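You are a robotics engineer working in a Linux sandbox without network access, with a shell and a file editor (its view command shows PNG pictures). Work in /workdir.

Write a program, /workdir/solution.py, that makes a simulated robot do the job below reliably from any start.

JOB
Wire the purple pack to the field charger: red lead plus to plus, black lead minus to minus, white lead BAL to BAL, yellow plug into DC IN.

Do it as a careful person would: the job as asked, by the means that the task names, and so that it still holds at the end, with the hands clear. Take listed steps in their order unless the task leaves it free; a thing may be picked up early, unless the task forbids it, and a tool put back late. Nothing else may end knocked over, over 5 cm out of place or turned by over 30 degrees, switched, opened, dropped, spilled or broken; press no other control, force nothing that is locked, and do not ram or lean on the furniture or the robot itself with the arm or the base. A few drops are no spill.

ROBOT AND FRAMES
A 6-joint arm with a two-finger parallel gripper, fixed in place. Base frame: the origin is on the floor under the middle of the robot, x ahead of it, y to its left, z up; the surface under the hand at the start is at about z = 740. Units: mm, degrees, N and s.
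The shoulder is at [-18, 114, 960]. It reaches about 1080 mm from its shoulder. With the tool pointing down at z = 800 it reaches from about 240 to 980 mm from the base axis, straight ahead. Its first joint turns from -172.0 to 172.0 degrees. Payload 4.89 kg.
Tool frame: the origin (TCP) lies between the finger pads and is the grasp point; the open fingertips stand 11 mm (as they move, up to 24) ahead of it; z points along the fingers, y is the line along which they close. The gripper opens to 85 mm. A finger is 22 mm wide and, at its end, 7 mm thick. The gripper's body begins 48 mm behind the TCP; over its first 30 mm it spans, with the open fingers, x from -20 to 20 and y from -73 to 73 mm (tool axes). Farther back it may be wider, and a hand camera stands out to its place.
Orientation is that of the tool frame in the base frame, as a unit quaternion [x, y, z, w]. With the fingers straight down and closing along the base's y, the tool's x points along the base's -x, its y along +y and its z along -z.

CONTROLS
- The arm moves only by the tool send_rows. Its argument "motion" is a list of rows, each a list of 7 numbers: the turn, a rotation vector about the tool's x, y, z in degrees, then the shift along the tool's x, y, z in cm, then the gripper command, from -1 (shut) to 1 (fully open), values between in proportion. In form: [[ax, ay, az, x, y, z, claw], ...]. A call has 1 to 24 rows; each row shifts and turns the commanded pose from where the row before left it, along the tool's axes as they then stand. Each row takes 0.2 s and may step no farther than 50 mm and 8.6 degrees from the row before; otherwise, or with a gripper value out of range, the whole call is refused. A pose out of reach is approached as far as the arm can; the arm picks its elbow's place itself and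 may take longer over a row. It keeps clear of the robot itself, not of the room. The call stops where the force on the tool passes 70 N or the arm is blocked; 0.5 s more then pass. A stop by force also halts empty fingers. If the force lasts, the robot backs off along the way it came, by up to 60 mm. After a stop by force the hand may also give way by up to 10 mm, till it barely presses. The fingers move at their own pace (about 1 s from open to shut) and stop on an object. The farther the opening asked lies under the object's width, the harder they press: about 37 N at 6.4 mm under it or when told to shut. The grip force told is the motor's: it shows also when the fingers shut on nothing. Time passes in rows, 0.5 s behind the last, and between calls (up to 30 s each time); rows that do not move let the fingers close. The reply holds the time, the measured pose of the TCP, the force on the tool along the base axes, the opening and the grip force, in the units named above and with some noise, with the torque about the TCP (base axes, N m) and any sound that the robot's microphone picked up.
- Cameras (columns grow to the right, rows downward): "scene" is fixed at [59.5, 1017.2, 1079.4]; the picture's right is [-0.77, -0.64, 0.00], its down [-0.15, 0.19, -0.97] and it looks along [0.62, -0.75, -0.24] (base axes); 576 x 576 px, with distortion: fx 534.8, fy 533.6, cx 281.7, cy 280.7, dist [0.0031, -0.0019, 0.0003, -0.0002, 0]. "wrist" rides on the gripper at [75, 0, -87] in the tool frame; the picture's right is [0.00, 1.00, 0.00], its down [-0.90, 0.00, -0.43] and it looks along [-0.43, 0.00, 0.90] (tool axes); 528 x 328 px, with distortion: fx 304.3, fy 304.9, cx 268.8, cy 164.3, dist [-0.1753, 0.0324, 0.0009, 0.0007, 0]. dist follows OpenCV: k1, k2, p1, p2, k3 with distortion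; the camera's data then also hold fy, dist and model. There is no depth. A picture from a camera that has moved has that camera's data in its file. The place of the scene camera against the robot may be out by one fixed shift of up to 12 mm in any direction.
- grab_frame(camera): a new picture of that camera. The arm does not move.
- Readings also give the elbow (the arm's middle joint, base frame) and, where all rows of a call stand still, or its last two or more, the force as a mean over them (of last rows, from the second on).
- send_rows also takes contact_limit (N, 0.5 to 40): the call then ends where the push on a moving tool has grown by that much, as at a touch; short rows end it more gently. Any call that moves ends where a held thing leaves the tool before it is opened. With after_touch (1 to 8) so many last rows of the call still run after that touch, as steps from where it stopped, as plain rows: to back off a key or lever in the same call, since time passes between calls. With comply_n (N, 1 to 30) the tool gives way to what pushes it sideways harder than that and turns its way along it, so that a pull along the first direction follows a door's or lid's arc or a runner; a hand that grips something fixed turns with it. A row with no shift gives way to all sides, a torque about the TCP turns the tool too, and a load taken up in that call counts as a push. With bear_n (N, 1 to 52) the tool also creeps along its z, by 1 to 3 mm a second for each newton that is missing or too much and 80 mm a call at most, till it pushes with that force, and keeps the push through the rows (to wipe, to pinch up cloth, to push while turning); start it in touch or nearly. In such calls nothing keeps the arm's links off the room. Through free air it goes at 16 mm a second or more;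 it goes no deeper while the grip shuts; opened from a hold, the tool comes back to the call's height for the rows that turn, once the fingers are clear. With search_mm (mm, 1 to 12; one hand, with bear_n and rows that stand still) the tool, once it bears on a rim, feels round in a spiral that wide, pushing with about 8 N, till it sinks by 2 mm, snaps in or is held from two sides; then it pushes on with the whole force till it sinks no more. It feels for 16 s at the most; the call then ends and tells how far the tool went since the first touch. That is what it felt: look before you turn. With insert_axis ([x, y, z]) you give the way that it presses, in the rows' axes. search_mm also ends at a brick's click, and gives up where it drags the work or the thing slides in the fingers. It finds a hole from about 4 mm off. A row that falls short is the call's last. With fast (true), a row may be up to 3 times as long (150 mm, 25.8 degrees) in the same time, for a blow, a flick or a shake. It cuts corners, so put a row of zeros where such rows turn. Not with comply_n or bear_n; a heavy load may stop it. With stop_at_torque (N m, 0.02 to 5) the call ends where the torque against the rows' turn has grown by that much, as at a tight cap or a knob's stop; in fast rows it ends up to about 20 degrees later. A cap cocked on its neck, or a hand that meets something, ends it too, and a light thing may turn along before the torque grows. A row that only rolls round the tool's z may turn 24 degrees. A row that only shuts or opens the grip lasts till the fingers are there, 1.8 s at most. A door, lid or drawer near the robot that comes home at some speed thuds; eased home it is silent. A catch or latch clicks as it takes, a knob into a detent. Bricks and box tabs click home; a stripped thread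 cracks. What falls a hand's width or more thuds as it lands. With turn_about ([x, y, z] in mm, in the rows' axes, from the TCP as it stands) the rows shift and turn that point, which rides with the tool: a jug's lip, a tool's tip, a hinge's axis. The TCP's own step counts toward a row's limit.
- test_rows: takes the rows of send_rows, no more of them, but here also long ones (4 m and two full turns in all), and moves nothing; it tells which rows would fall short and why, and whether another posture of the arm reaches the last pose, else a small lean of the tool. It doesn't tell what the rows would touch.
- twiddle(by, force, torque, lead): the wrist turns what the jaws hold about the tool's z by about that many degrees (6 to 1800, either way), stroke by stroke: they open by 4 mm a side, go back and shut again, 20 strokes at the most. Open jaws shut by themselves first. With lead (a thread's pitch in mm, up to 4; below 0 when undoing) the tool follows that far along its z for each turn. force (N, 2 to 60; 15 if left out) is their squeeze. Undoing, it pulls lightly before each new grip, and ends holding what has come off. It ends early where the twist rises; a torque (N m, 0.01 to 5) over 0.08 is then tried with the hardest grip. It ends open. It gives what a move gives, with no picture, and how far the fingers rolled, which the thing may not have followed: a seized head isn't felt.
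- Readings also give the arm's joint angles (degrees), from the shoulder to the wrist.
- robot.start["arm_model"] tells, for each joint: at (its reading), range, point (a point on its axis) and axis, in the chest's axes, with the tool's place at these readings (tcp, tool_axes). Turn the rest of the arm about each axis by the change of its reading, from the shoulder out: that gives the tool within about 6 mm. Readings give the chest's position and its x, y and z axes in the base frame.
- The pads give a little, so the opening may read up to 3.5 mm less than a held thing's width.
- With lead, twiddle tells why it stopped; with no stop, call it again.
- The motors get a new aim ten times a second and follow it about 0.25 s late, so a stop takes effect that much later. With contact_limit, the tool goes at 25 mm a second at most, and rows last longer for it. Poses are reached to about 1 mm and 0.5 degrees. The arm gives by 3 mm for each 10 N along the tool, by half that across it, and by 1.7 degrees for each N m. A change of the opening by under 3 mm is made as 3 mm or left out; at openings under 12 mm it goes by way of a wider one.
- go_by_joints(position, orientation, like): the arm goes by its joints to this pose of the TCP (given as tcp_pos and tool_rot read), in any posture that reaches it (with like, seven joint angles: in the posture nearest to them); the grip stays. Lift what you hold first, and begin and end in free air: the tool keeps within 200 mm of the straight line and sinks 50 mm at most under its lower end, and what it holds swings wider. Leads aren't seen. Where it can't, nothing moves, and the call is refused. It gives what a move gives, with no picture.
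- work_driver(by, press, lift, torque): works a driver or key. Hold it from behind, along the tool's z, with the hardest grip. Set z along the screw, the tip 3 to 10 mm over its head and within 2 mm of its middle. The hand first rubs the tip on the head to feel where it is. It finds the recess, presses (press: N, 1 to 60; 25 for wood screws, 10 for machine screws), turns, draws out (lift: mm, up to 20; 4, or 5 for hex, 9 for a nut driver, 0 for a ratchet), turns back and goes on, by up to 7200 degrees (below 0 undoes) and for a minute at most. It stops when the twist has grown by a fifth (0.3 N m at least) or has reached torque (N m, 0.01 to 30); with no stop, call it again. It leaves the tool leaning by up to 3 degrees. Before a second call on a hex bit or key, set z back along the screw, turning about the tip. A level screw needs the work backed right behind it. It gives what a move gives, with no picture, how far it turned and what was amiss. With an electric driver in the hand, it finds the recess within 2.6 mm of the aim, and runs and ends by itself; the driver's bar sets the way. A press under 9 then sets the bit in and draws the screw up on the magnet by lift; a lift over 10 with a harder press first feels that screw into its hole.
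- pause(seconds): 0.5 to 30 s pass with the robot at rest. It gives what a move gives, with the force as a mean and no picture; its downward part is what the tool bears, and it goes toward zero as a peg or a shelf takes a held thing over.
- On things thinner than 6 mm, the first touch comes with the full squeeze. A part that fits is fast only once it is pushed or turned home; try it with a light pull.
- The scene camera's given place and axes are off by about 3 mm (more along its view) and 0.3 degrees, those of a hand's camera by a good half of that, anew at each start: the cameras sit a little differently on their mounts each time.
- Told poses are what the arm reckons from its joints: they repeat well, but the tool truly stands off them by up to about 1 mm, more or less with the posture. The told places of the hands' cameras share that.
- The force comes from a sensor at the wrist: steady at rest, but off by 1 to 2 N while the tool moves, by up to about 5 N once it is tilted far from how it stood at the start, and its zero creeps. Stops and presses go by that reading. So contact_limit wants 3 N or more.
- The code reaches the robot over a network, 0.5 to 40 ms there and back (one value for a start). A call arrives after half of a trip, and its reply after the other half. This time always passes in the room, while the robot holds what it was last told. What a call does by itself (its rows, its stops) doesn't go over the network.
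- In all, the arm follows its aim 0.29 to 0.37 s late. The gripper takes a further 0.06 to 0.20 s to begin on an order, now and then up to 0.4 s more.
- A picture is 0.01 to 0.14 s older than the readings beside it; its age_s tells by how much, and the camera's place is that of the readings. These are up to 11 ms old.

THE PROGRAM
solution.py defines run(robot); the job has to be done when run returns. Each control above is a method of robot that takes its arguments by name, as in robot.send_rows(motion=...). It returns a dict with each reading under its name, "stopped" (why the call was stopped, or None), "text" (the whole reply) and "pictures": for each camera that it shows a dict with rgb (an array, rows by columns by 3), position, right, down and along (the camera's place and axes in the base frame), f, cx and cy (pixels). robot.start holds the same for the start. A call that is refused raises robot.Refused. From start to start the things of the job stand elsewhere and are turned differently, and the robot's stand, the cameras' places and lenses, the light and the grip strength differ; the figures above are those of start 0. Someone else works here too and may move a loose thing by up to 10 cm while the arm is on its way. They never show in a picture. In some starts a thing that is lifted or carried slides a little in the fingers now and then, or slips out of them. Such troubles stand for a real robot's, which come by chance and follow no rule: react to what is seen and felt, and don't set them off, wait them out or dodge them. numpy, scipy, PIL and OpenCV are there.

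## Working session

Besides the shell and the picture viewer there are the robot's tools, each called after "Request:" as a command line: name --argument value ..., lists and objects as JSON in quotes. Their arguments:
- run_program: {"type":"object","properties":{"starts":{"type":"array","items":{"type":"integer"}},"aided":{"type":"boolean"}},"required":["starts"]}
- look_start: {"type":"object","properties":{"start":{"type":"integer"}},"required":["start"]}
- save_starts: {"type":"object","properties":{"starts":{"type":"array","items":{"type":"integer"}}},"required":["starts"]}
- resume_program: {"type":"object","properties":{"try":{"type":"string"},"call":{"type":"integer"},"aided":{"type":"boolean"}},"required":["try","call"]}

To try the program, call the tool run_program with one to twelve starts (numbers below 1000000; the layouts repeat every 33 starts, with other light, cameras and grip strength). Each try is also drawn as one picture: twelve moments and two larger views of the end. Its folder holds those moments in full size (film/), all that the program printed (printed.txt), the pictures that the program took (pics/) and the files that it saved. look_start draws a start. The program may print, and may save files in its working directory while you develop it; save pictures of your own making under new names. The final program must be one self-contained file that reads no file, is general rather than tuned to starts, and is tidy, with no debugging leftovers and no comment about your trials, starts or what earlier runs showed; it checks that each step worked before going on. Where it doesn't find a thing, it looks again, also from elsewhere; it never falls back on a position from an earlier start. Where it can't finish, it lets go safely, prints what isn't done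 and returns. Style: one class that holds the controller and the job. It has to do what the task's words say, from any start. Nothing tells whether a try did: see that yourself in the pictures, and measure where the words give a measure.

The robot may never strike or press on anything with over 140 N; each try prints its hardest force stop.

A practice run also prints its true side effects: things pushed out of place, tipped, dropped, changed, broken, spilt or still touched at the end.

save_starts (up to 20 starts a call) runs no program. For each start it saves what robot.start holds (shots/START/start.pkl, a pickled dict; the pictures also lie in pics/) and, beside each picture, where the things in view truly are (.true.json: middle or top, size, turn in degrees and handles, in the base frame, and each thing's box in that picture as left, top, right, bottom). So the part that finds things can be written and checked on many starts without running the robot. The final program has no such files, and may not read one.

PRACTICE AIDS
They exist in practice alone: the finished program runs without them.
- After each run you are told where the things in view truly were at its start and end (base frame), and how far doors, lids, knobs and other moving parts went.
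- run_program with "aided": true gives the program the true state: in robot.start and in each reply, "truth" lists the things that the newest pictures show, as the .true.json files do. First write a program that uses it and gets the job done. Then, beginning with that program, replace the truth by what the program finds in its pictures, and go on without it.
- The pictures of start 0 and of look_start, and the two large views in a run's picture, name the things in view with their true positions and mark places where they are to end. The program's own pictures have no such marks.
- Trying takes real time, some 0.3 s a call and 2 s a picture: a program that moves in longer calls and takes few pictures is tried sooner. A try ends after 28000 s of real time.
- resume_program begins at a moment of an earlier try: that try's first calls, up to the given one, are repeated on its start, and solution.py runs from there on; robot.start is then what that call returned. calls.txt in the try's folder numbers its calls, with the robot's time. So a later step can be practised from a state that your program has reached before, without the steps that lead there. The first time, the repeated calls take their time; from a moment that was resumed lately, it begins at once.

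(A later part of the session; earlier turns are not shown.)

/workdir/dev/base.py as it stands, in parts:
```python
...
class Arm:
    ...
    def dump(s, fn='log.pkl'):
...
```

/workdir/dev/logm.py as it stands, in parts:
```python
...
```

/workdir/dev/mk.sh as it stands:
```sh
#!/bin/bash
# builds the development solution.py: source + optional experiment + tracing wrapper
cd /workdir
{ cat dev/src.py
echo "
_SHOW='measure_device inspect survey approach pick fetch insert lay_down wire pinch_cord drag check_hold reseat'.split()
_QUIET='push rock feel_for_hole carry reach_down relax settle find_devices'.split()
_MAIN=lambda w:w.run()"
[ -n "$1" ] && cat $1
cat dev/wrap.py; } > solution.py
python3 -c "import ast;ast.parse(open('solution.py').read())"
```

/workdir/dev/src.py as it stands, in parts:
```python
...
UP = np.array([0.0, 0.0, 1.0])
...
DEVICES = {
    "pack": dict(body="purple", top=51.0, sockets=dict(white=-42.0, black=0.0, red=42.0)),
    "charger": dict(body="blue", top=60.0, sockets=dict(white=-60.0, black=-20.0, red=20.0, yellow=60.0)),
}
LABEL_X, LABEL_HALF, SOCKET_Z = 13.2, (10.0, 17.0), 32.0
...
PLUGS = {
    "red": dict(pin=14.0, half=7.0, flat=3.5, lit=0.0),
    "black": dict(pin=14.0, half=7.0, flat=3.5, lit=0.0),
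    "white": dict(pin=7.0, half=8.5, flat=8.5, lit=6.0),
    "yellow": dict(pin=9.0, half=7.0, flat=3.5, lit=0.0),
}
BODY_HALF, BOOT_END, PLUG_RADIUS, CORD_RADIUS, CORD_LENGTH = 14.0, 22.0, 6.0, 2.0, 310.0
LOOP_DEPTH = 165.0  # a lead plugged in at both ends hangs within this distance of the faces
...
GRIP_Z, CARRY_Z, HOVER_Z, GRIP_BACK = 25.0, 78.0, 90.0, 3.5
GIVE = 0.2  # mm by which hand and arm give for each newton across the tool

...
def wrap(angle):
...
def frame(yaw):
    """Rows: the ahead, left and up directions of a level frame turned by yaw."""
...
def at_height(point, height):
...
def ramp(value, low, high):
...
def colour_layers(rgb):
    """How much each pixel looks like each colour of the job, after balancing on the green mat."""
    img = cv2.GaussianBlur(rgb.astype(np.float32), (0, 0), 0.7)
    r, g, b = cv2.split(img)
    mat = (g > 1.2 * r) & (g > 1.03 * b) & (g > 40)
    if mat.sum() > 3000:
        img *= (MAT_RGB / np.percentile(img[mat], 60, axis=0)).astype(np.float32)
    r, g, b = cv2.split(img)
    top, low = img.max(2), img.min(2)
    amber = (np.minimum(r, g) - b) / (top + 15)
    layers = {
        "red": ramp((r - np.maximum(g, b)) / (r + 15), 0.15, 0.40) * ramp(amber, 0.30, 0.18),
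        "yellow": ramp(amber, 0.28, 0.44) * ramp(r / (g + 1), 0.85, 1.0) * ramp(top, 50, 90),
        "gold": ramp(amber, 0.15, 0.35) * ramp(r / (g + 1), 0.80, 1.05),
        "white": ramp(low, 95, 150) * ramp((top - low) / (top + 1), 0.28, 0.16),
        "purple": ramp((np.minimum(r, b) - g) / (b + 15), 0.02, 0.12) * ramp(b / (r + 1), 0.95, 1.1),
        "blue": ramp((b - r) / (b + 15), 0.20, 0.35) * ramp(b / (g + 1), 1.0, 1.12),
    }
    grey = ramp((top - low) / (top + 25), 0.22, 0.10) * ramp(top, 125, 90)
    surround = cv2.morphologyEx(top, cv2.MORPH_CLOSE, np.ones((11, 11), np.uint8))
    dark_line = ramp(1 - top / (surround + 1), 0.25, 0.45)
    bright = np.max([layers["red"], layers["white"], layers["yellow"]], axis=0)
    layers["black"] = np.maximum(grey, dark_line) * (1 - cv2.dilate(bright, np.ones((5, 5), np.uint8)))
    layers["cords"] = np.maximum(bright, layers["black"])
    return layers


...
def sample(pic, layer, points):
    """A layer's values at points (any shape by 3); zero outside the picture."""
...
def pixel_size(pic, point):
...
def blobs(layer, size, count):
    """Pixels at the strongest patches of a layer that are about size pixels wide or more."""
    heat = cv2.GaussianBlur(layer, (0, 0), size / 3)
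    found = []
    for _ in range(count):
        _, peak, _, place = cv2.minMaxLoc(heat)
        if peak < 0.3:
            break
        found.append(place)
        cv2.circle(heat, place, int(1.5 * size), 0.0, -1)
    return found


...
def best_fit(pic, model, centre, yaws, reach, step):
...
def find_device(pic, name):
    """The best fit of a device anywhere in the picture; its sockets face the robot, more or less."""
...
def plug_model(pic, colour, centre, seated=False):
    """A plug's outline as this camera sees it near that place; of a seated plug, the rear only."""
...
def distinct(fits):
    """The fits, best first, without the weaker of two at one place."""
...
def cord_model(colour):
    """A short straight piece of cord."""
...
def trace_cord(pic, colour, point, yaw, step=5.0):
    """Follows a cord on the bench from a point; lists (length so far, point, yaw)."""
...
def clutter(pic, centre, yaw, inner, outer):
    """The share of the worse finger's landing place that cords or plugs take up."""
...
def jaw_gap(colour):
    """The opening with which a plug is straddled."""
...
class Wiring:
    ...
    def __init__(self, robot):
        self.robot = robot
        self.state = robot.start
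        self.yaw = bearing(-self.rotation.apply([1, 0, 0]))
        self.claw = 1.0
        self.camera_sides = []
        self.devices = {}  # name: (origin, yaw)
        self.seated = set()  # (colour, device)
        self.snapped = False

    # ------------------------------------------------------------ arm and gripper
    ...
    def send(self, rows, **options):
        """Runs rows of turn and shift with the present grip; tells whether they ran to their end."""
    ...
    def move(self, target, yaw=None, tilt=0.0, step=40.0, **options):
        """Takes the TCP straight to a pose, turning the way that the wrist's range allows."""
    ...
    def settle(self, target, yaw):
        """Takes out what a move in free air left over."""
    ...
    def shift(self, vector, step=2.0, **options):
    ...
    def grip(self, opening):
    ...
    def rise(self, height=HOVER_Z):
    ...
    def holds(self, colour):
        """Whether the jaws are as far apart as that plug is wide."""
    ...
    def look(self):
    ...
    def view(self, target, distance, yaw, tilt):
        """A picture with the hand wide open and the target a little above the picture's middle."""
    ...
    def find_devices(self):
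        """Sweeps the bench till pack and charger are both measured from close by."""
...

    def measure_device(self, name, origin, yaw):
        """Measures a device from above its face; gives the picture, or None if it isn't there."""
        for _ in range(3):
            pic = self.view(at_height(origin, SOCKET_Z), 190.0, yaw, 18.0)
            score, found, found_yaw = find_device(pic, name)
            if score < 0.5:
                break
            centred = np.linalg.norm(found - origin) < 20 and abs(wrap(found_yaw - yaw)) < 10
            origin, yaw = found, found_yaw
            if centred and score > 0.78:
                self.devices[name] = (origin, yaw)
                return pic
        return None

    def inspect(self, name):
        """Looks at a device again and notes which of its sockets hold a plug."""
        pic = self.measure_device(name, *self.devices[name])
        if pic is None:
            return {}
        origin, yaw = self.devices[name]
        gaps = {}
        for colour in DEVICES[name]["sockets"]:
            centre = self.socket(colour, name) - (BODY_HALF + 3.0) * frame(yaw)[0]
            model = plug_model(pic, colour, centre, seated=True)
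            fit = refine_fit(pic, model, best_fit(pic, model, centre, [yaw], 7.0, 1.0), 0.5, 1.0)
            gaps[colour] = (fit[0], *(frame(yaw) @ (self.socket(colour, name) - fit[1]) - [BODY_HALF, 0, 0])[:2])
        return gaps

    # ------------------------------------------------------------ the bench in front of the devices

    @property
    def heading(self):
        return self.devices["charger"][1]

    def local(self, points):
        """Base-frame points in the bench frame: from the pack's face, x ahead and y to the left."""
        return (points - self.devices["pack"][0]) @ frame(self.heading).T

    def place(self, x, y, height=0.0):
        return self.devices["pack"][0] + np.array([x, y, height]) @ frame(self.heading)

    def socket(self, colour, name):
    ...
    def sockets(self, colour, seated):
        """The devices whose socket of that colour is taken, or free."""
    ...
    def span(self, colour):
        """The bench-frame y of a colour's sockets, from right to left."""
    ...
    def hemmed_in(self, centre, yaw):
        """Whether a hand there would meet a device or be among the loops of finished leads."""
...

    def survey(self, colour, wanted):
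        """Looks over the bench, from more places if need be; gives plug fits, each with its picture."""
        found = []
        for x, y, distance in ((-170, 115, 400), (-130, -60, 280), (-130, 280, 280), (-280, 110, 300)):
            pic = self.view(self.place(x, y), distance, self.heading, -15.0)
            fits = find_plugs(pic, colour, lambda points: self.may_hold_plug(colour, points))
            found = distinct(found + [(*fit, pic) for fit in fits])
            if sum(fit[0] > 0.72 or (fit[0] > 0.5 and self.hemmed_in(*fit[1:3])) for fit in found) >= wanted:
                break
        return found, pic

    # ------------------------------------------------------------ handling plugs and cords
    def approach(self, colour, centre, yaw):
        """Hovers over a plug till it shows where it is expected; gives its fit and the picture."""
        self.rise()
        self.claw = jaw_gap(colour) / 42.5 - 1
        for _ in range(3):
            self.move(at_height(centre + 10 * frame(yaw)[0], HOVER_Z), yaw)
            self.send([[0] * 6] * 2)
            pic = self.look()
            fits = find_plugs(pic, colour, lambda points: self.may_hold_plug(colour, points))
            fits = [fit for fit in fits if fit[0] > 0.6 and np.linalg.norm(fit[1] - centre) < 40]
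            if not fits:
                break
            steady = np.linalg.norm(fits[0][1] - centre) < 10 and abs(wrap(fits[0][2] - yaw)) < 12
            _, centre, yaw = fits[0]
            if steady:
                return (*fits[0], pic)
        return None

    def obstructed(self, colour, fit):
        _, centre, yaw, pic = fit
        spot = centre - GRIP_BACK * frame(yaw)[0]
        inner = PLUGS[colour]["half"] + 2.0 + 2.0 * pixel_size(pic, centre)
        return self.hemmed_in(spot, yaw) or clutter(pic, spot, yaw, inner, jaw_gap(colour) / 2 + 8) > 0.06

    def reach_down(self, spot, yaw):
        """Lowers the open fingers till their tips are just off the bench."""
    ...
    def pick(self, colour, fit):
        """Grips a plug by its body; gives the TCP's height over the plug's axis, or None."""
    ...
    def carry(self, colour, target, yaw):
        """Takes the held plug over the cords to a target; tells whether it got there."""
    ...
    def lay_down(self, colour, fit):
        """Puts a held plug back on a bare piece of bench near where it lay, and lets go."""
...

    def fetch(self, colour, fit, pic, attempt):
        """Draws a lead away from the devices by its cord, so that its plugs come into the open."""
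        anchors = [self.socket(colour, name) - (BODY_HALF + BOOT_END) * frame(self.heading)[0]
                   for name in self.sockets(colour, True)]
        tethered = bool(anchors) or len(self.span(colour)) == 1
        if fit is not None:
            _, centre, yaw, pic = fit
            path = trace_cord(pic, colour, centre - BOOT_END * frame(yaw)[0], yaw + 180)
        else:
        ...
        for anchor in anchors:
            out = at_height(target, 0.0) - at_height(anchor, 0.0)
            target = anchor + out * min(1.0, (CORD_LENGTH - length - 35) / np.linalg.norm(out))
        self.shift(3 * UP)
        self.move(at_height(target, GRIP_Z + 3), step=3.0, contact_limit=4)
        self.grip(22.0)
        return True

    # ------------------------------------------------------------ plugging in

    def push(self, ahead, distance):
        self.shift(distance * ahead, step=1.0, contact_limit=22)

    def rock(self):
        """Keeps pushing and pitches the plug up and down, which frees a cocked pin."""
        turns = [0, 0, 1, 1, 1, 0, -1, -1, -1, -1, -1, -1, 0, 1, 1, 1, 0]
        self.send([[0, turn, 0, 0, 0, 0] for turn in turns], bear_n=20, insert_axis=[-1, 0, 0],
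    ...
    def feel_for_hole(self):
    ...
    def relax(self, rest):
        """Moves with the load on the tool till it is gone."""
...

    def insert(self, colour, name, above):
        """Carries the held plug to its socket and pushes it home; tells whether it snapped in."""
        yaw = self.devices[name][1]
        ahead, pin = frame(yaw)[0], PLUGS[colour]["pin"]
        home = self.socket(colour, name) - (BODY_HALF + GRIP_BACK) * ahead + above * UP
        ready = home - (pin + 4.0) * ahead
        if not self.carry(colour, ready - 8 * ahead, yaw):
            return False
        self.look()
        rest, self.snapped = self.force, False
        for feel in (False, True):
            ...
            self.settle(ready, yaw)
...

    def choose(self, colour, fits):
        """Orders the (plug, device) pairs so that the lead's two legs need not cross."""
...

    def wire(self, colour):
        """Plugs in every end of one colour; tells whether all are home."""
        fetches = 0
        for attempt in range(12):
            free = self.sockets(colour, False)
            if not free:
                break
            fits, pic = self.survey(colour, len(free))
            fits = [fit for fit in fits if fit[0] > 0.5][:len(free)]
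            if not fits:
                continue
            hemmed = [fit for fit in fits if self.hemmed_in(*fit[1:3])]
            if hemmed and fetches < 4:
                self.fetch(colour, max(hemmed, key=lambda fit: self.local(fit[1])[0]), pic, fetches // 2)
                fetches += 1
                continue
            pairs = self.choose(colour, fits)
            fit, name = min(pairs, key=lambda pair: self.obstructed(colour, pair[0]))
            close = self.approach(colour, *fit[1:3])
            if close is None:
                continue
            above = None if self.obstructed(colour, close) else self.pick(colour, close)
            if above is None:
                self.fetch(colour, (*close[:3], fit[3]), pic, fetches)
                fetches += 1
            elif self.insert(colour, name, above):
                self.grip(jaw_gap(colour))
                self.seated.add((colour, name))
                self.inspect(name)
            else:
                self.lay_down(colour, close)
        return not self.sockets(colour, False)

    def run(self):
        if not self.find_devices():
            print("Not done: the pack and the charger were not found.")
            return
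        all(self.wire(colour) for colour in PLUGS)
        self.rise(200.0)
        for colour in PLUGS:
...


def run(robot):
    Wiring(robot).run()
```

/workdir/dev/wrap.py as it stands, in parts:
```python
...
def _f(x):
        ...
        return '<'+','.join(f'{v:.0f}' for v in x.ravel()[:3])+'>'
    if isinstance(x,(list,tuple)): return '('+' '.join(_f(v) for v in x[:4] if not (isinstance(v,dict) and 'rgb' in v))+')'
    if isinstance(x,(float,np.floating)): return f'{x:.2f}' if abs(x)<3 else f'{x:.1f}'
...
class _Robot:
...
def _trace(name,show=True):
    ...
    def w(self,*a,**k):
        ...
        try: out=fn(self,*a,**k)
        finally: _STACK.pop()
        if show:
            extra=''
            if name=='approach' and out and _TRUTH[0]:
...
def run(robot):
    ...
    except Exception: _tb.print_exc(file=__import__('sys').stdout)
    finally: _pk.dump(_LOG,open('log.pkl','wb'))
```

```bash
cd /workdir; head -40 runs/012_start0/printed.txt; python3 dev/logm.py runs/012_start0/log.pkl 12,13,14,15,16,17 1.5 2
```

```text
  #3-6 p1 t7 measure_device pack -> pic [698.5, 324.7] 0.25 side 0.00
  #12-15 p4 t25 measure_device charger -> pic [698.2, 520.5] -0.14 side 0.00
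  #15-18 p5 t30 survey red -> (((1.22 <-138,131,6> 16.2) (1.21 <-109,33,6> 15.5) (0.47 <-254,93,6> 59.6) (0.47 <-272,56,6> -111.1))) 
  #18-21 p6 t34 approach red -> (1.25 <-108,32,6> 17.0) err -1.7 -0.4 1 z746 tilt90 clutter 0.00
  #21-25 p6 t41 pick red -> 19.2 w 14.1
      #33 push [-17.7, 42.5, 51.2] F [-18, 0, 3] w 13.4  heard: snap
      #34 push [-17.7, 42.6, 51.2] F [-21, -2, 4] w 13.4 
  #25-37 p7 t63 insert red pack -> True 
    #38-42 p8 t69 measure_device pack -> pic [698.7, 324.7] 0.33 side 0.00
  #38-42 p8 t69 inspect pack -> {white:(0.00 12.0 8.8) black:(0.15 0.50 -7.9) red:(0.84 0.15 0.68)} 
  #42-45 p9 t73 survey red -> (((1.20 <-146,150,6> 45.9) (0.48 <-164,-1,6> -21.9) (0.44 <-200,16,6> 148.5) (0.43 <-213,62,6> -119.2))) 
  #45-48 p10 t78 approach red -> (1.25 <-145,150,6> 45.9) err -1.8 -0.5 -0 z747 tilt87 clutter 0.00
  #48-52 p10 t85 pick red -> 19.3 w 13.4
      #61 push [-24.6, 215.7, 51.7] F [-2, 1, 0] w 13.4 stopped in row 21: the force on the tool chan
      #62 rock [-19.3, 216.0, 51.0] F [-19, -3, 1] w 13.4  heard: snap
  #52-65 p11 t113 insert red charger -> True 
    #66-70 p12 t119 measure_device charger -> pic [697.5, 520.5] 0.16 side 0.00
  #66-70 p12 t119 inspect charger -> {white:(0.14 6.5 8.3) black:(0.05 -2.99 -5.2) red:(0.98 -0.74 0.36) yellow:(0.04 -4.5 1.12)} 
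#15-70 p12 t119 wire red -> True 
  #70-73 p13 t123 survey black -> (((1.15 <-101,-133,6> -17.4) (0.77 <-349,-230,6> 172.2) (0.66 <-172,-230,6> 167.8) (0.65 <-242,-229,6> 11.5))) 
  #73-76 p14 t128 approach black -> (1.13 <-100,-134,6> -16.2) err -1.3 -0.1 -0 z746 tilt90 clutter 0.00
  #76-80 p14 t136 pick black -> 19.2 w 13.4
      #90 push [-17.2, 175.8, 51.5] F [-15, -4, 3] w 13.4  heard: snap
  #80-93 p15 t168 insert black charger -> True 
    #94-98 p16 t173 measure_device charger -> pic [697.9, 520.2] -0.04 side 0.00
  #94-98 p16 t173 inspect charger -> {white:(0.14 7.1 8.9) black:(0.91 -0.99 -0.25) red:(0.97 -0.00 0.37) yellow:(0.06 -5.7 -1.84)} 
  #98-101 p17 t178 survey black -> (((0.76 <-352,-232,6> 173.0) (0.75 <3,-230,6> 10.8) (0.66 <-93,-230,6> 168.9) (0.65 <-163,-230,6> 168.5))) 
  #101-104 p18 t186 approach black -> None 
  #104-107 p19 t192 survey black -> (((0.75 <-350,-232,6> 175.6) (0.69 <-63,-9,6> -34.1) (0.65 <-82,-231,6> -167.4) (0.65 <-202,-230,6> 11.5))) 
  #107-110 p20 t200 approach black -> None 
  #110-113 p21 t207 survey black -> (((0.75 <-354,-231,6> 172.2) (0.71 <-64,-8,6> -35.6) (0.66 <-180,-230,6> 12.2) (0.65 <-160,-230,6> 168.5))) 
  #113-116 p22 t215 approach black -> None 
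  #116-119 p23 t221 survey black -> (((0.75 <-2,-230,6> 9.2) (0.74 <-335,-231,6> 169.2) (0.65 <-164,-230,6> 167.8) (0.65 <-132,-231,6> 169.2))) 
  #119-122 p24 t227 approach black -> None 
  #122-125 p25 t231 survey black -> (((0.75 <-355,-230,6> -175.6) (0.70 <-63,-8,6> -35.6) (0.65 <-317,-230,6> 11.9) (0.64 <-99,-230,6> 168.1))) 
  #125-129 p26 t239 approach black -> None 
  #129-132 p27 t246 survey black -> (((0.78 <14,-230,6> 6.2) (0.76 <-352,-230,6> -174.5) (0.72 <-63,-9,6> -35.2) (0.67 <-162,-230,6> 167.8))) 
  #132-135 p28 t251 approach black -> None 
  #135-138 p29 t255 survey black -> (((0.76 <-350,-231,6> 173.4) (0.66 <-97,-230,6> 168.9) (0.66 <-63,-9,6> -33.8) (0.65 <-195,-230,6> 11.5))) 
  #138-141 p30 t263 approach black -> None 
```

View /workdir/dev/m.png

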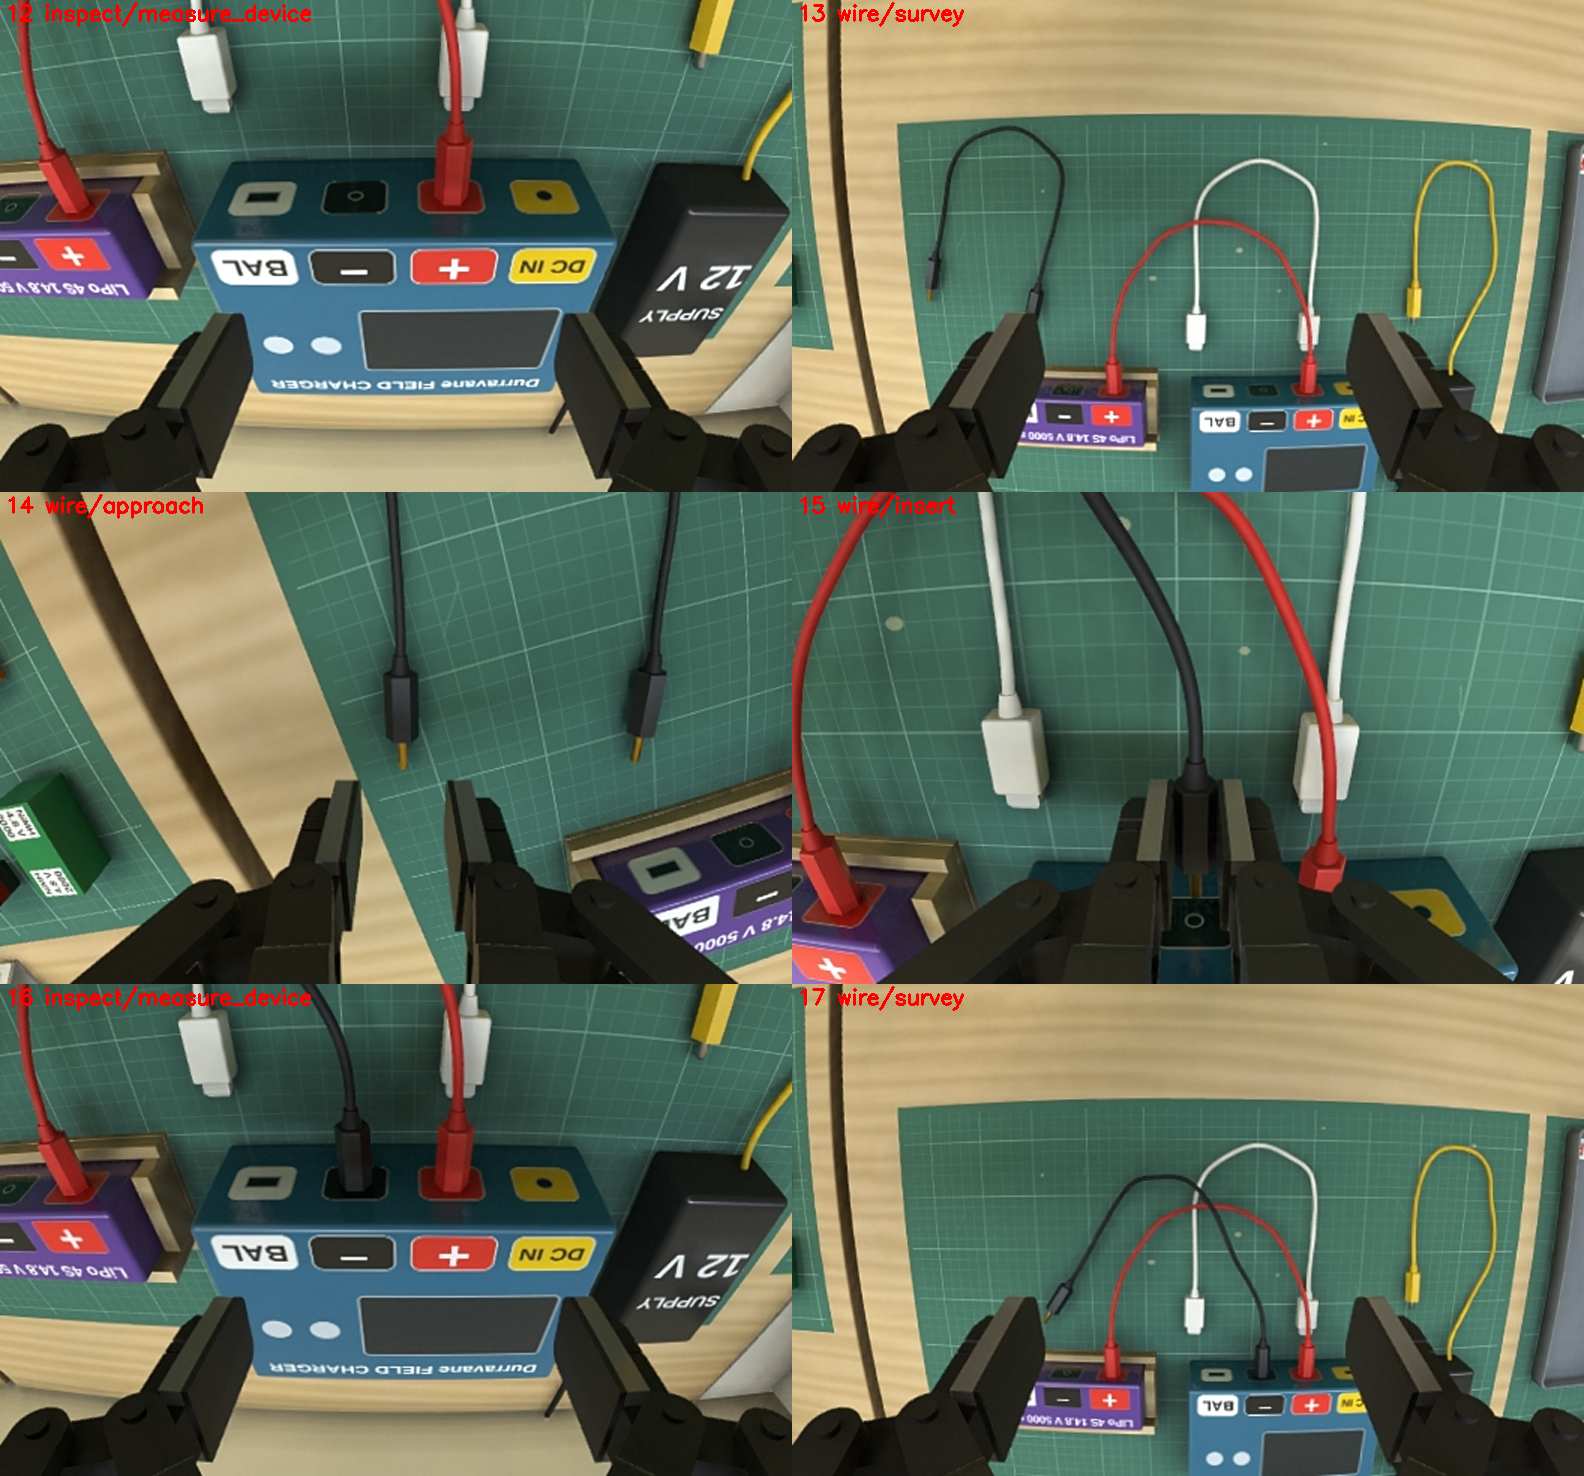

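```bash
cd /workdir; cat > dev/ed.py <<'E'
def edit(pairs,fn='dev/src.py'):
    s=open(fn).read()
    for a,b in pairs:
        if isinstance(a,tuple):
            assert s.count(a[0])==1,(a[0],s.count(a[0]))
            i=s.index(a[0]); j=s.index(a[1],i+1); s=s[:i]+b+s[j:]
        else:
            assert s.count(a)==1,(a,s.count(a)); s=s.replace(a,b)
    open(fn,'w').write(s)
E
cat > /tmp/e.py <<'E'
import sys; sys.path.insert(0,'dev')
from ed import edit
edit([
('dark_line = ramp(1 - top / (surround + 1), 0.25, 0.45)','dark_line = ramp(1 - top / (surround + 1), 0.25, 0.45) * ramp((r - b) / (top + 25), 0.22, 0.10)'),
('''        self.seated = set()  # (colour, device)
''','''        self.seated = set()  # (colour, device)
        self.ajar = {}  # (colour, device): how far a plug stands out of its socket
'''),
(('    def measure_device(','    # ------------------------------------------------------------ the bench'),'''    def measure_device(self, name, origin, yaw):
        """Measures a device and its sockets from above its face; tells whether it is there."""
        for _ in range(3):
            pic = self.view(at_height(origin, SOCKET_Z), 190.0, yaw, 18.0)
            score, found, found_yaw = find_device(pic, name)
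            if score < 0.5:
                break
            centred = np.linalg.norm(found - origin) < 20 and abs(wrap(found_yaw - yaw)) < 10
            origin, yaw = found, found_yaw
            if centred and score > 0.78:
                self.devices[name] = (origin, yaw)
                for colour in DEVICES[name]["sockets"]:
                    self.check_socket(pic, colour, name)
                return True
        return False

    def check_socket(self, pic, colour, name):
        """Notes whether a socket is empty, or holds its plug part way or fully."""
        yaw, key = self.devices[name][1], (colour, name)
        home = self.socket(colour, name) - BODY_HALF * frame(yaw)[0]
        model = plug_model(pic, colour, home, seated=True)
        fits = [best_fit(pic, model, home - gap * frame(yaw)[0], [yaw], 1.0, 0.5)
                for gap in np.arange(-1.0, PLUGS[colour]["pin"], 1.5)]
        score, centre, _ = max(fits, key=lambda fit: fit[0])
        gap = (home - centre) @ frame(yaw)[0]
        present = score > (0.4 if key in self.seated else 0.7)
        self.seated.discard(key)
        self.ajar.pop(key, None)
        if present and gap < 2.5:
            self.seated.add(key)
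        elif present:
            self.ajar[key] = gap
        return score, gap

    def inspect(self, name):
        """Looks at a device again, and for it if it is gone."""
        known = self.devices.pop(name)
        if not (self.measure_device(name, *known) or self.find_devices()):
            self.devices[name] = known

'''),
('for x, y, distance in ((-170, 115, 400), (-130, -60, 280), (-130, 280, 280), (-280, 110, 300)):','for x, y, distance in ((-100, 115, 400), (-70, -40, 280), (-70, 260, 280), (-240, 110, 320)):'),
('def survey(self, colour, wanted):','def survey(self, colour, wanted, doubted):'),
('found = distinct(found + [(*fit, pic) for fit in fits])','''for score, centre, yaw in fits:
                doubts = sum(np.linalg.norm(centre - place) < 25 for place in doubted)
                found = distinct(found + [(score - 0.2 * doubts, centre, yaw, pic)])'''),
('''        return found, pic
''','''        return found
'''),
('if fit[0] > 0.6 and np.linalg.norm(fit[1] - centre) < 40]','if fit[0] > 0.5 and np.linalg.norm(fit[1] - centre) < 40]'),
('''        _, centre, yaw, pic = fit
        spot = centre - GRIP_BACK * frame(yaw)[0]
        inner = PLUGS[colour]["half"] + 2.0 + 2.0 * pixel_size(pic, centre)
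        return self.hemmed_in(spot, yaw) or clutter''','''        score, centre, yaw, pic = fit
        spot = centre - GRIP_BACK * frame(yaw)[0]
        inner = PLUGS[colour]["half"] + 2.0 + 2.0 * pixel_size(pic, centre)
        return score < 0.7 or self.hemmed_in(spot, yaw) or clutter'''),
(('    def fetch(','    # ------------------------------------------------------------ plugging'),'''    def pinch_cord(self, colour, point, yaw):
        """Takes the cord that lies at a point between the fingertips; tells whether it is held."""
        yaw = self.heading + wrap(2 * (yaw - self.heading)) / 2
        self.rise()
        self.claw = CORD_GAP / 42.5 - 1
        self.move(at_height(point + 55 * frame(yaw)[0], HOVER_Z), yaw)
        self.send([[0] * 6] * 2)
        score, point, yaw = best_fit(self.look(), cord_model(colour), point, yaw + np.arange(-30, 31, 6), 6.0, 1.0)
        if score > 0.5 and self.reach_down(point, yaw):
            self.grip(0.0)
            if 1.0 < self.state["gripper_width"] < 6.0:
                return True
            self.grip(CORD_GAP)
        return False

    def fetch(self, colour, fit, attempt):
        """Draws a lead away from the devices by its cord, so that a plug comes into the open."""
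        score, centre, yaw, pic = fit
        anchors = [self.socket(colour, name) - (BODY_HALF + BOOT_END) * frame(self.heading)[0]
                   for name in self.sockets(colour, True)]
        tethered = bool(anchors) or len(self.span(colour)) == 1
        hemmed = self.hemmed_in(centre, yaw)
        path = trace_cord(pic, colour, centre - BOOT_END * frame(yaw)[0], yaw + 180)
        spots = [(length, point, way) for length, point, way in path
                 if 25 <= length <= CORD_LENGTH - 100 and not self.hemmed_in(point, way)
                 and clutter(pic, point, way, 6.0, 20.0) < 0.04 and sample(pic, colour, point) > 0.4]
        if not spots:
            return False
        best_length = CORD_LENGTH / 2 if hemmed and not tethered else 35.0
        length, point, way = min(spots, key=lambda spot: abs(spot[0] - best_length))
        if not self.pinch_cord(colour, point, way):
            return False

        x, y, _ = self.local(self.position)
        back = np.clip(self.local(centre)[0] + LOOP_DEPTH + 45, 55, 170) if hemmed else 55.0
        aside = np.clip(np.mean(self.span(colour)) - y, -0.5 * back, 0.5 * back) * (-1) ** attempt
        target = self.place(x - back, y + aside)
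        for anchor in anchors:
            out = at_height(target, 0.0) - at_height(anchor, 0.0)
            slack = CORD_LENGTH - length - 35 if score > 0.65 else np.linalg.norm(point - anchor) + 25
            target = anchor + out * min(1.0, slack / np.linalg.norm(out))
        self.shift(3 * UP)
        self.move(at_height(target, GRIP_Z + 3), step=3.0, contact_limit=4)
        self.grip(CORD_GAP)
        return True

'''),
('GIVE = 0.2 ','CORD_GAP = 22.0  # the opening with which a cord is straddled\nGIVE = 0.2 '),
(('    def insert(','    def choose('),'''    def drive_home(self, home, ahead, rest):
        """Pushes, and rocks if need be; tells whether the plug snapped in or is as deep as it goes."""
        if not self.snapped:
            self.push(ahead, (home - self.position) @ ahead + 6.0)
        if not self.snapped:
            self.rock()
        deep = (home - self.position) @ ahead < 1.0 and (rest - self.force) @ ahead > 10
        self.relax(rest)
        return self.snapped or deep

    def insert(self, colour, name, above):
        """Carries the held plug to its socket and pushes it home; tells whether it went in."""
        yaw = self.devices[name][1]
        ahead, pin = frame(yaw)[0], PLUGS[colour]["pin"]
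        home = self.socket(colour, name) - (BODY_HALF + GRIP_BACK) * ahead + above * UP
        ready = home - (pin + 4.0) * ahead
        if not self.carry(colour, ready - 8 * ahead, yaw):
            return False
        self.look()
        rest, self.snapped = self.force, False
        for feel in (False, True):
            self.move(ready, yaw, step=2.0, contact_limit=6)
            self.settle(ready, yaw)
            if feel:
                self.feel_for_hole()
            if self.drive_home(home, ahead, rest):
                return True
            if not self.shift(((ready - self.position) @ ahead - 4) * ahead, step=1.0, contact_limit=8):
                self.relax(rest)
                return True
            if not self.holds(colour):
                break
        return False

    def reseat(self, colour, name):
        """Grips a plug that stands out of its socket and pushes it home."""
        yaw = self.devices[name][1]
        ahead = frame(yaw)[0]
        home = self.socket(colour, name) - (BODY_HALF + GRIP_BACK) * ahead + (GRIP_Z - PLUG_RADIUS) * UP
        spot = home - self.ajar[colour, name] * ahead
        self.rise()
        self.claw = jaw_gap(colour) / 42.5 - 1
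        self.move(at_height(spot, HOVER_Z), yaw)
        if self.move(spot, yaw, step=2.0, contact_limit=4):
            rest, self.snapped = self.force, False
            self.grip(0.0)
            if self.holds(colour):
                self.drive_home(home, ahead, rest)
            self.grip(jaw_gap(colour))
        self.inspect(name)

'''),
(('    def wire(','    def run(self)'),'''    def wire(self, colour):
        """Plugs in every end of one colour; tells whether all are home."""
        fetches, doubted = 0, []
        for _ in range(ATTEMPTS):
            free = self.sockets(colour, False)
            ajar = [name for name in free if (colour, name) in self.ajar]
            if not free:
                break
            if ajar:
                self.reseat(colour, ajar[0])
                continue
            found = self.survey(colour, len(free), doubted)
            fits = [fit for fit in found if fit[0] > 0.5][:len(free)]
            hemmed = [fit for fit in fits if self.hemmed_in(*fit[1:3])] if fits else found[:1]
            if hemmed and (fetches < 4 or len(hemmed) >= len(fits)):
                self.fetch(colour, max(hemmed, key=lambda fit: self.local(fit[1])[0]), fetches // 2)
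                fetches += 1
                continue
            if not fits:
                continue
            fit, name = min(self.choose(colour, fits), key=lambda pair: self.obstructed(colour, pair[0]))
            close = self.approach(colour, *fit[1:3])
            if close is None:
                doubted.append(fit[1])
                continue
            above = None if self.obstructed(colour, close) else self.pick(colour, close)
            if above is None:
                self.fetch(colour, (*close[:3], fit[3]), fetches)
                fetches += 1
            elif self.insert(colour, name, above):
                self.grip(jaw_gap(colour))
                self.seated.add((colour, name))
                self.inspect(name)
            else:
                self.lay_down(colour, close)
                self.inspect(name)
        return not self.sockets(colour, False)

'''),
('CORD_GAP = 22.0','ATTEMPTS = 10  # rounds of looking and handling for one lead\nCORD_GAP = 22.0'),
])
edit([("_SHOW='measure_device inspect survey approach pick fetch insert lay_down wire pinch_cord drag check_hold reseat'","_SHOW='measure_device survey approach pick fetch insert lay_down wire pinch_cord drag check_hold reseat check_socket'")],'dev/mk.sh')
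edit([("        if show:\n","        if show and not (name=='check_socket' and out[0]<0.3):\n"),
("def run(robot):\n","def run(robot):\n    import sys; sys.stdout=_o=open('trace.txt','w',buffering=1)\n"),
("    finally: _pk.dump(_LOG,open('log.pkl','wb'))","    finally:\n        _pk.dump(_LOG,open('log.pkl','wb')); sys.stdout=_OUT; _o.close()\n        print(f'seated {len(w.seated)}/7 pics {len(_LOG)}', {k:open('trace.txt').read().count(k) for k in (' fetch ',' lay_down ',' reseat ','rock','feel_for','Traceback','left the')})"),
("_W=[]; ","import sys; _OUT=sys.stdout\n_W=[]; "),
("for v in x[:4] if","for v in x[:3] if"),
],'dev/wrap.py')
E
python3 /tmp/e.py && dev/mk.sh
```

```text
(no output)
```

Request:
resume_program --try "runs/012_start0" --call 98 --aided true

```text
start 0: the program ran to its end; ended at 408 s after 127 calls; force stops 0; side effects: none; picture: runs/013_start0/film.png
truly, at the start (base frame, mm): white lead middle [553.0, 494.0, 742.0]; white plug middle [650.0, 544.0, 746.0], turned -91.0 degrees; white plug middle [648.0, 440.0, 746.0], turned -91.0 degrees; red lead middle [484.0, 381.0, 743.0]; red plug middle [565.0, 458.0, 747.0], turned -74.0 degrees; red plug middle [595.0, 359.0, 746.0], turned -74.0 degrees; black lead middle [522.0, 267.0, 742.0]; black plug middle [631.0, 289.0, 746.0], turned -106.0 degrees; black plug middle [603.0, 189.0, 746.0], turned -106.0 degrees; yellow supply lead middle [574.0, 689.0, 743.0]; yellow plug middle [626.0, 645.0, 746.0], turned -87.0 degrees
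truly, at the end (base frame, mm): white lead middle [596.0, 371.0, 760.0]; white plug middle [685.0, 460.0, 772.0], turned -90.0 degrees; white plug middle [685.0, 283.0, 772.0], turned -90.0 degrees; red lead middle [596.0, 453.0, 756.0]; red plug middle [688.0, 540.0, 772.0], turned -90.0 degrees; red plug middle [689.0, 367.0, 772.0], turned -90.0 degrees; black lead middle [597.0, 407.0, 763.0]; black plug middle [689.0, 325.0, 772.0], turned 90.0 degrees; black plug middle [688.0, 500.0, 772.0], turned -90.0 degrees; yellow supply lead middle [599.0, 642.0, 750.0]; yellow plug middle [685.0, 580.0, 772.0], turned -90.0 degrees; purple hard-case pack middle [722.0, 325.0, 767.0], turned -90.0 degrees; grey scrap tray middle [603.0, 845.0, 751.0], turned -90.0 degrees
seated 7/7 pics 23 {' fetch ': 1, ' lay_down ': 0, ' reseat ': 0, 'rock': 0, 'feel_for': 0, 'Traceback': 0, 'left the': 0}
```

```bash
cd /workdir; cat runs/013_start0/trace.txt; python3 dev/logm.py runs/013_start0/log.pkl 9,10,11,12,13,15,16,18,22 1.0 3
```

```text
    #7-7 p1 t183 check_socket red pack -> (0.82 -0.50) 
  #4-7 p1 t183 measure_device pack -> True [699.0, 324.6] -0.02 side 0.00
    #16-16 p4 t205 check_socket black charger -> (0.86 -1.00) 
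    #16-16 p4 t205 check_socket red charger -> (0.95 0.00) 
  #13-16 p4 t205 measure_device charger -> True [697.8, 520.2] 0.35 side 0.00
#16-16 p4 t205 wire red -> True 
  #16-19 p5 t209 survey black -> ((1.12 <-63,-9,6> -34.8) (0.43 <-172,71,6> -84.8) (0.41 <-177,95,6> 103.8)) 
  #19-22 p6 t214 approach black -> (1.15 <-62,-9,6> -34.1) err 6.6 -0.2 180 z747 tilt94 clutter 0.00
  #22-26 p6 t222 pick black -> 19.2 w 13.4
      #32 push [-16.9, 0.5, 49.4] F [-15, 0, -1] w 13.4  heard: snap
      #33 push [-16.9, 0.4, 49.4] F [-16, 0, -1] w 13.4 
  #26-36 p7 t240 insert black pack -> True 
    #41-41 p8 t245 check_socket black pack -> (0.64 0.50) 
    #41-41 p8 t245 check_socket red pack -> (0.83 0.50) 
  #37-41 p8 t245 measure_device pack -> True [698.8, 324.9] 0.10 side 0.00
#16-41 p8 t245 wire black -> True 
  #41-44 p9 t250 survey white -> ((0.97 <-52,115,6> -1.12) (0.75 <-49,218,6> -1.50) (0.42 <-176,214,6> -165.1)) 
    #44-51 p10 t263 pinch_cord white -> True 
  #44-56 p10 t279 fetch white -> True w 22.1
  #56-60 p11 t285 survey white -> ((0.98 <-212,79,6> 20.0) (0.94 <-223,181,6> 20.0) (0.37 <-254,175,6> -160.8)) 
  #60-63 p12 t288 approach white -> (0.77 <-213,79,6> 20.0) err -2.6 -0.4 0 z746 tilt90 clutter 0.00
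  #63-67 p12 t296 pick white -> 19.3 w 17.3
      #76 push [-19.7, -41.5, 51.4] F [-2, 1, 2] w 16.6 stopped in row 17: the force on the tool chan heard: snap
  #67-76 p13 t319 insert white pack -> True 
    #81-81 p14 t324 check_socket white pack -> (0.75 -2.00) 
    #81-81 p14 t324 check_socket black pack -> (0.65 0.50) 
    #81-81 p14 t324 check_socket red pack -> (0.82 0.50) 
  #77-81 p14 t324 measure_device pack -> True [699.0, 324.6] 0.17 side 0.00
  #81-84 p15 t328 survey white -> ((0.95 <-205,166,6> 92.2) (0.42 <-86,-52,6> -8.1) (0.41 <-207,36,6> -91.9)) 
  #84-87 p16 t333 approach white -> (0.93 <-203,166,6> 94.1) err -2.5 -0.7 1 z746 tilt90 clutter 0.00
  #87-91 p16 t341 pick white -> 19.1 w 17.3
      #98 push [-18.2, 135.7, 51.2] F [-2, 1, -1] w 17.3 stopped in row 18: the force on the tool chan heard: snap
  #91-98 p17 t361 insert white charger -> True 
    #103-103 p18 t366 check_socket white charger -> (0.92 -0.50) 
    #103-103 p18 t366 check_socket black charger -> (0.90 -1.00) 
    #103-103 p18 t366 check_socket red charger -> (0.97 -0.00) 
  #99-103 p18 t366 measure_device charger -> True [697.7, 520.2] 0.11 side 0.00
#41-103 p18 t366 wire white -> True 
  #103-106 p19 t370 survey yellow -> ((0.91 <-76,319,6> 4.5) (0.53 <-190,382,6> -161.5) (0.53 <-19,370,6> -10.0)) 
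  #106-109 p20 t375 approach yellow -> (0.99 <-75,321,6> 3.4) err -1.6 0.5 0 z746 tilt90 clutter 0.00
  #109-113 p20 t382 pick yellow -> 18.8 w 13.4
      #121 push [-18.7, 255.6, 50.7] F [-2, 1, 1] w 13.4 stopped in row 20: the force on the tool chan heard: snap
  #113-121 p21 t400 insert yellow charger -> True 
    #126-126 p22 t405 check_socket white charger -> (0.88 -0.50) 
    #126-126 p22 t405 check_socket black charger -> (0.88 -1.50) 
    #126-126 p22 t405 check_socket red charger -> (0.97 0.00) 
    #126-126 p22 t405 check_socket yellow charger -> (0.99 0.00) 
  #122-126 p22 t405 measure_device charger -> True [697.5, 520.6] 0.23 side 0.00
#103-126 p22 t405 wire yellow -> True 
```

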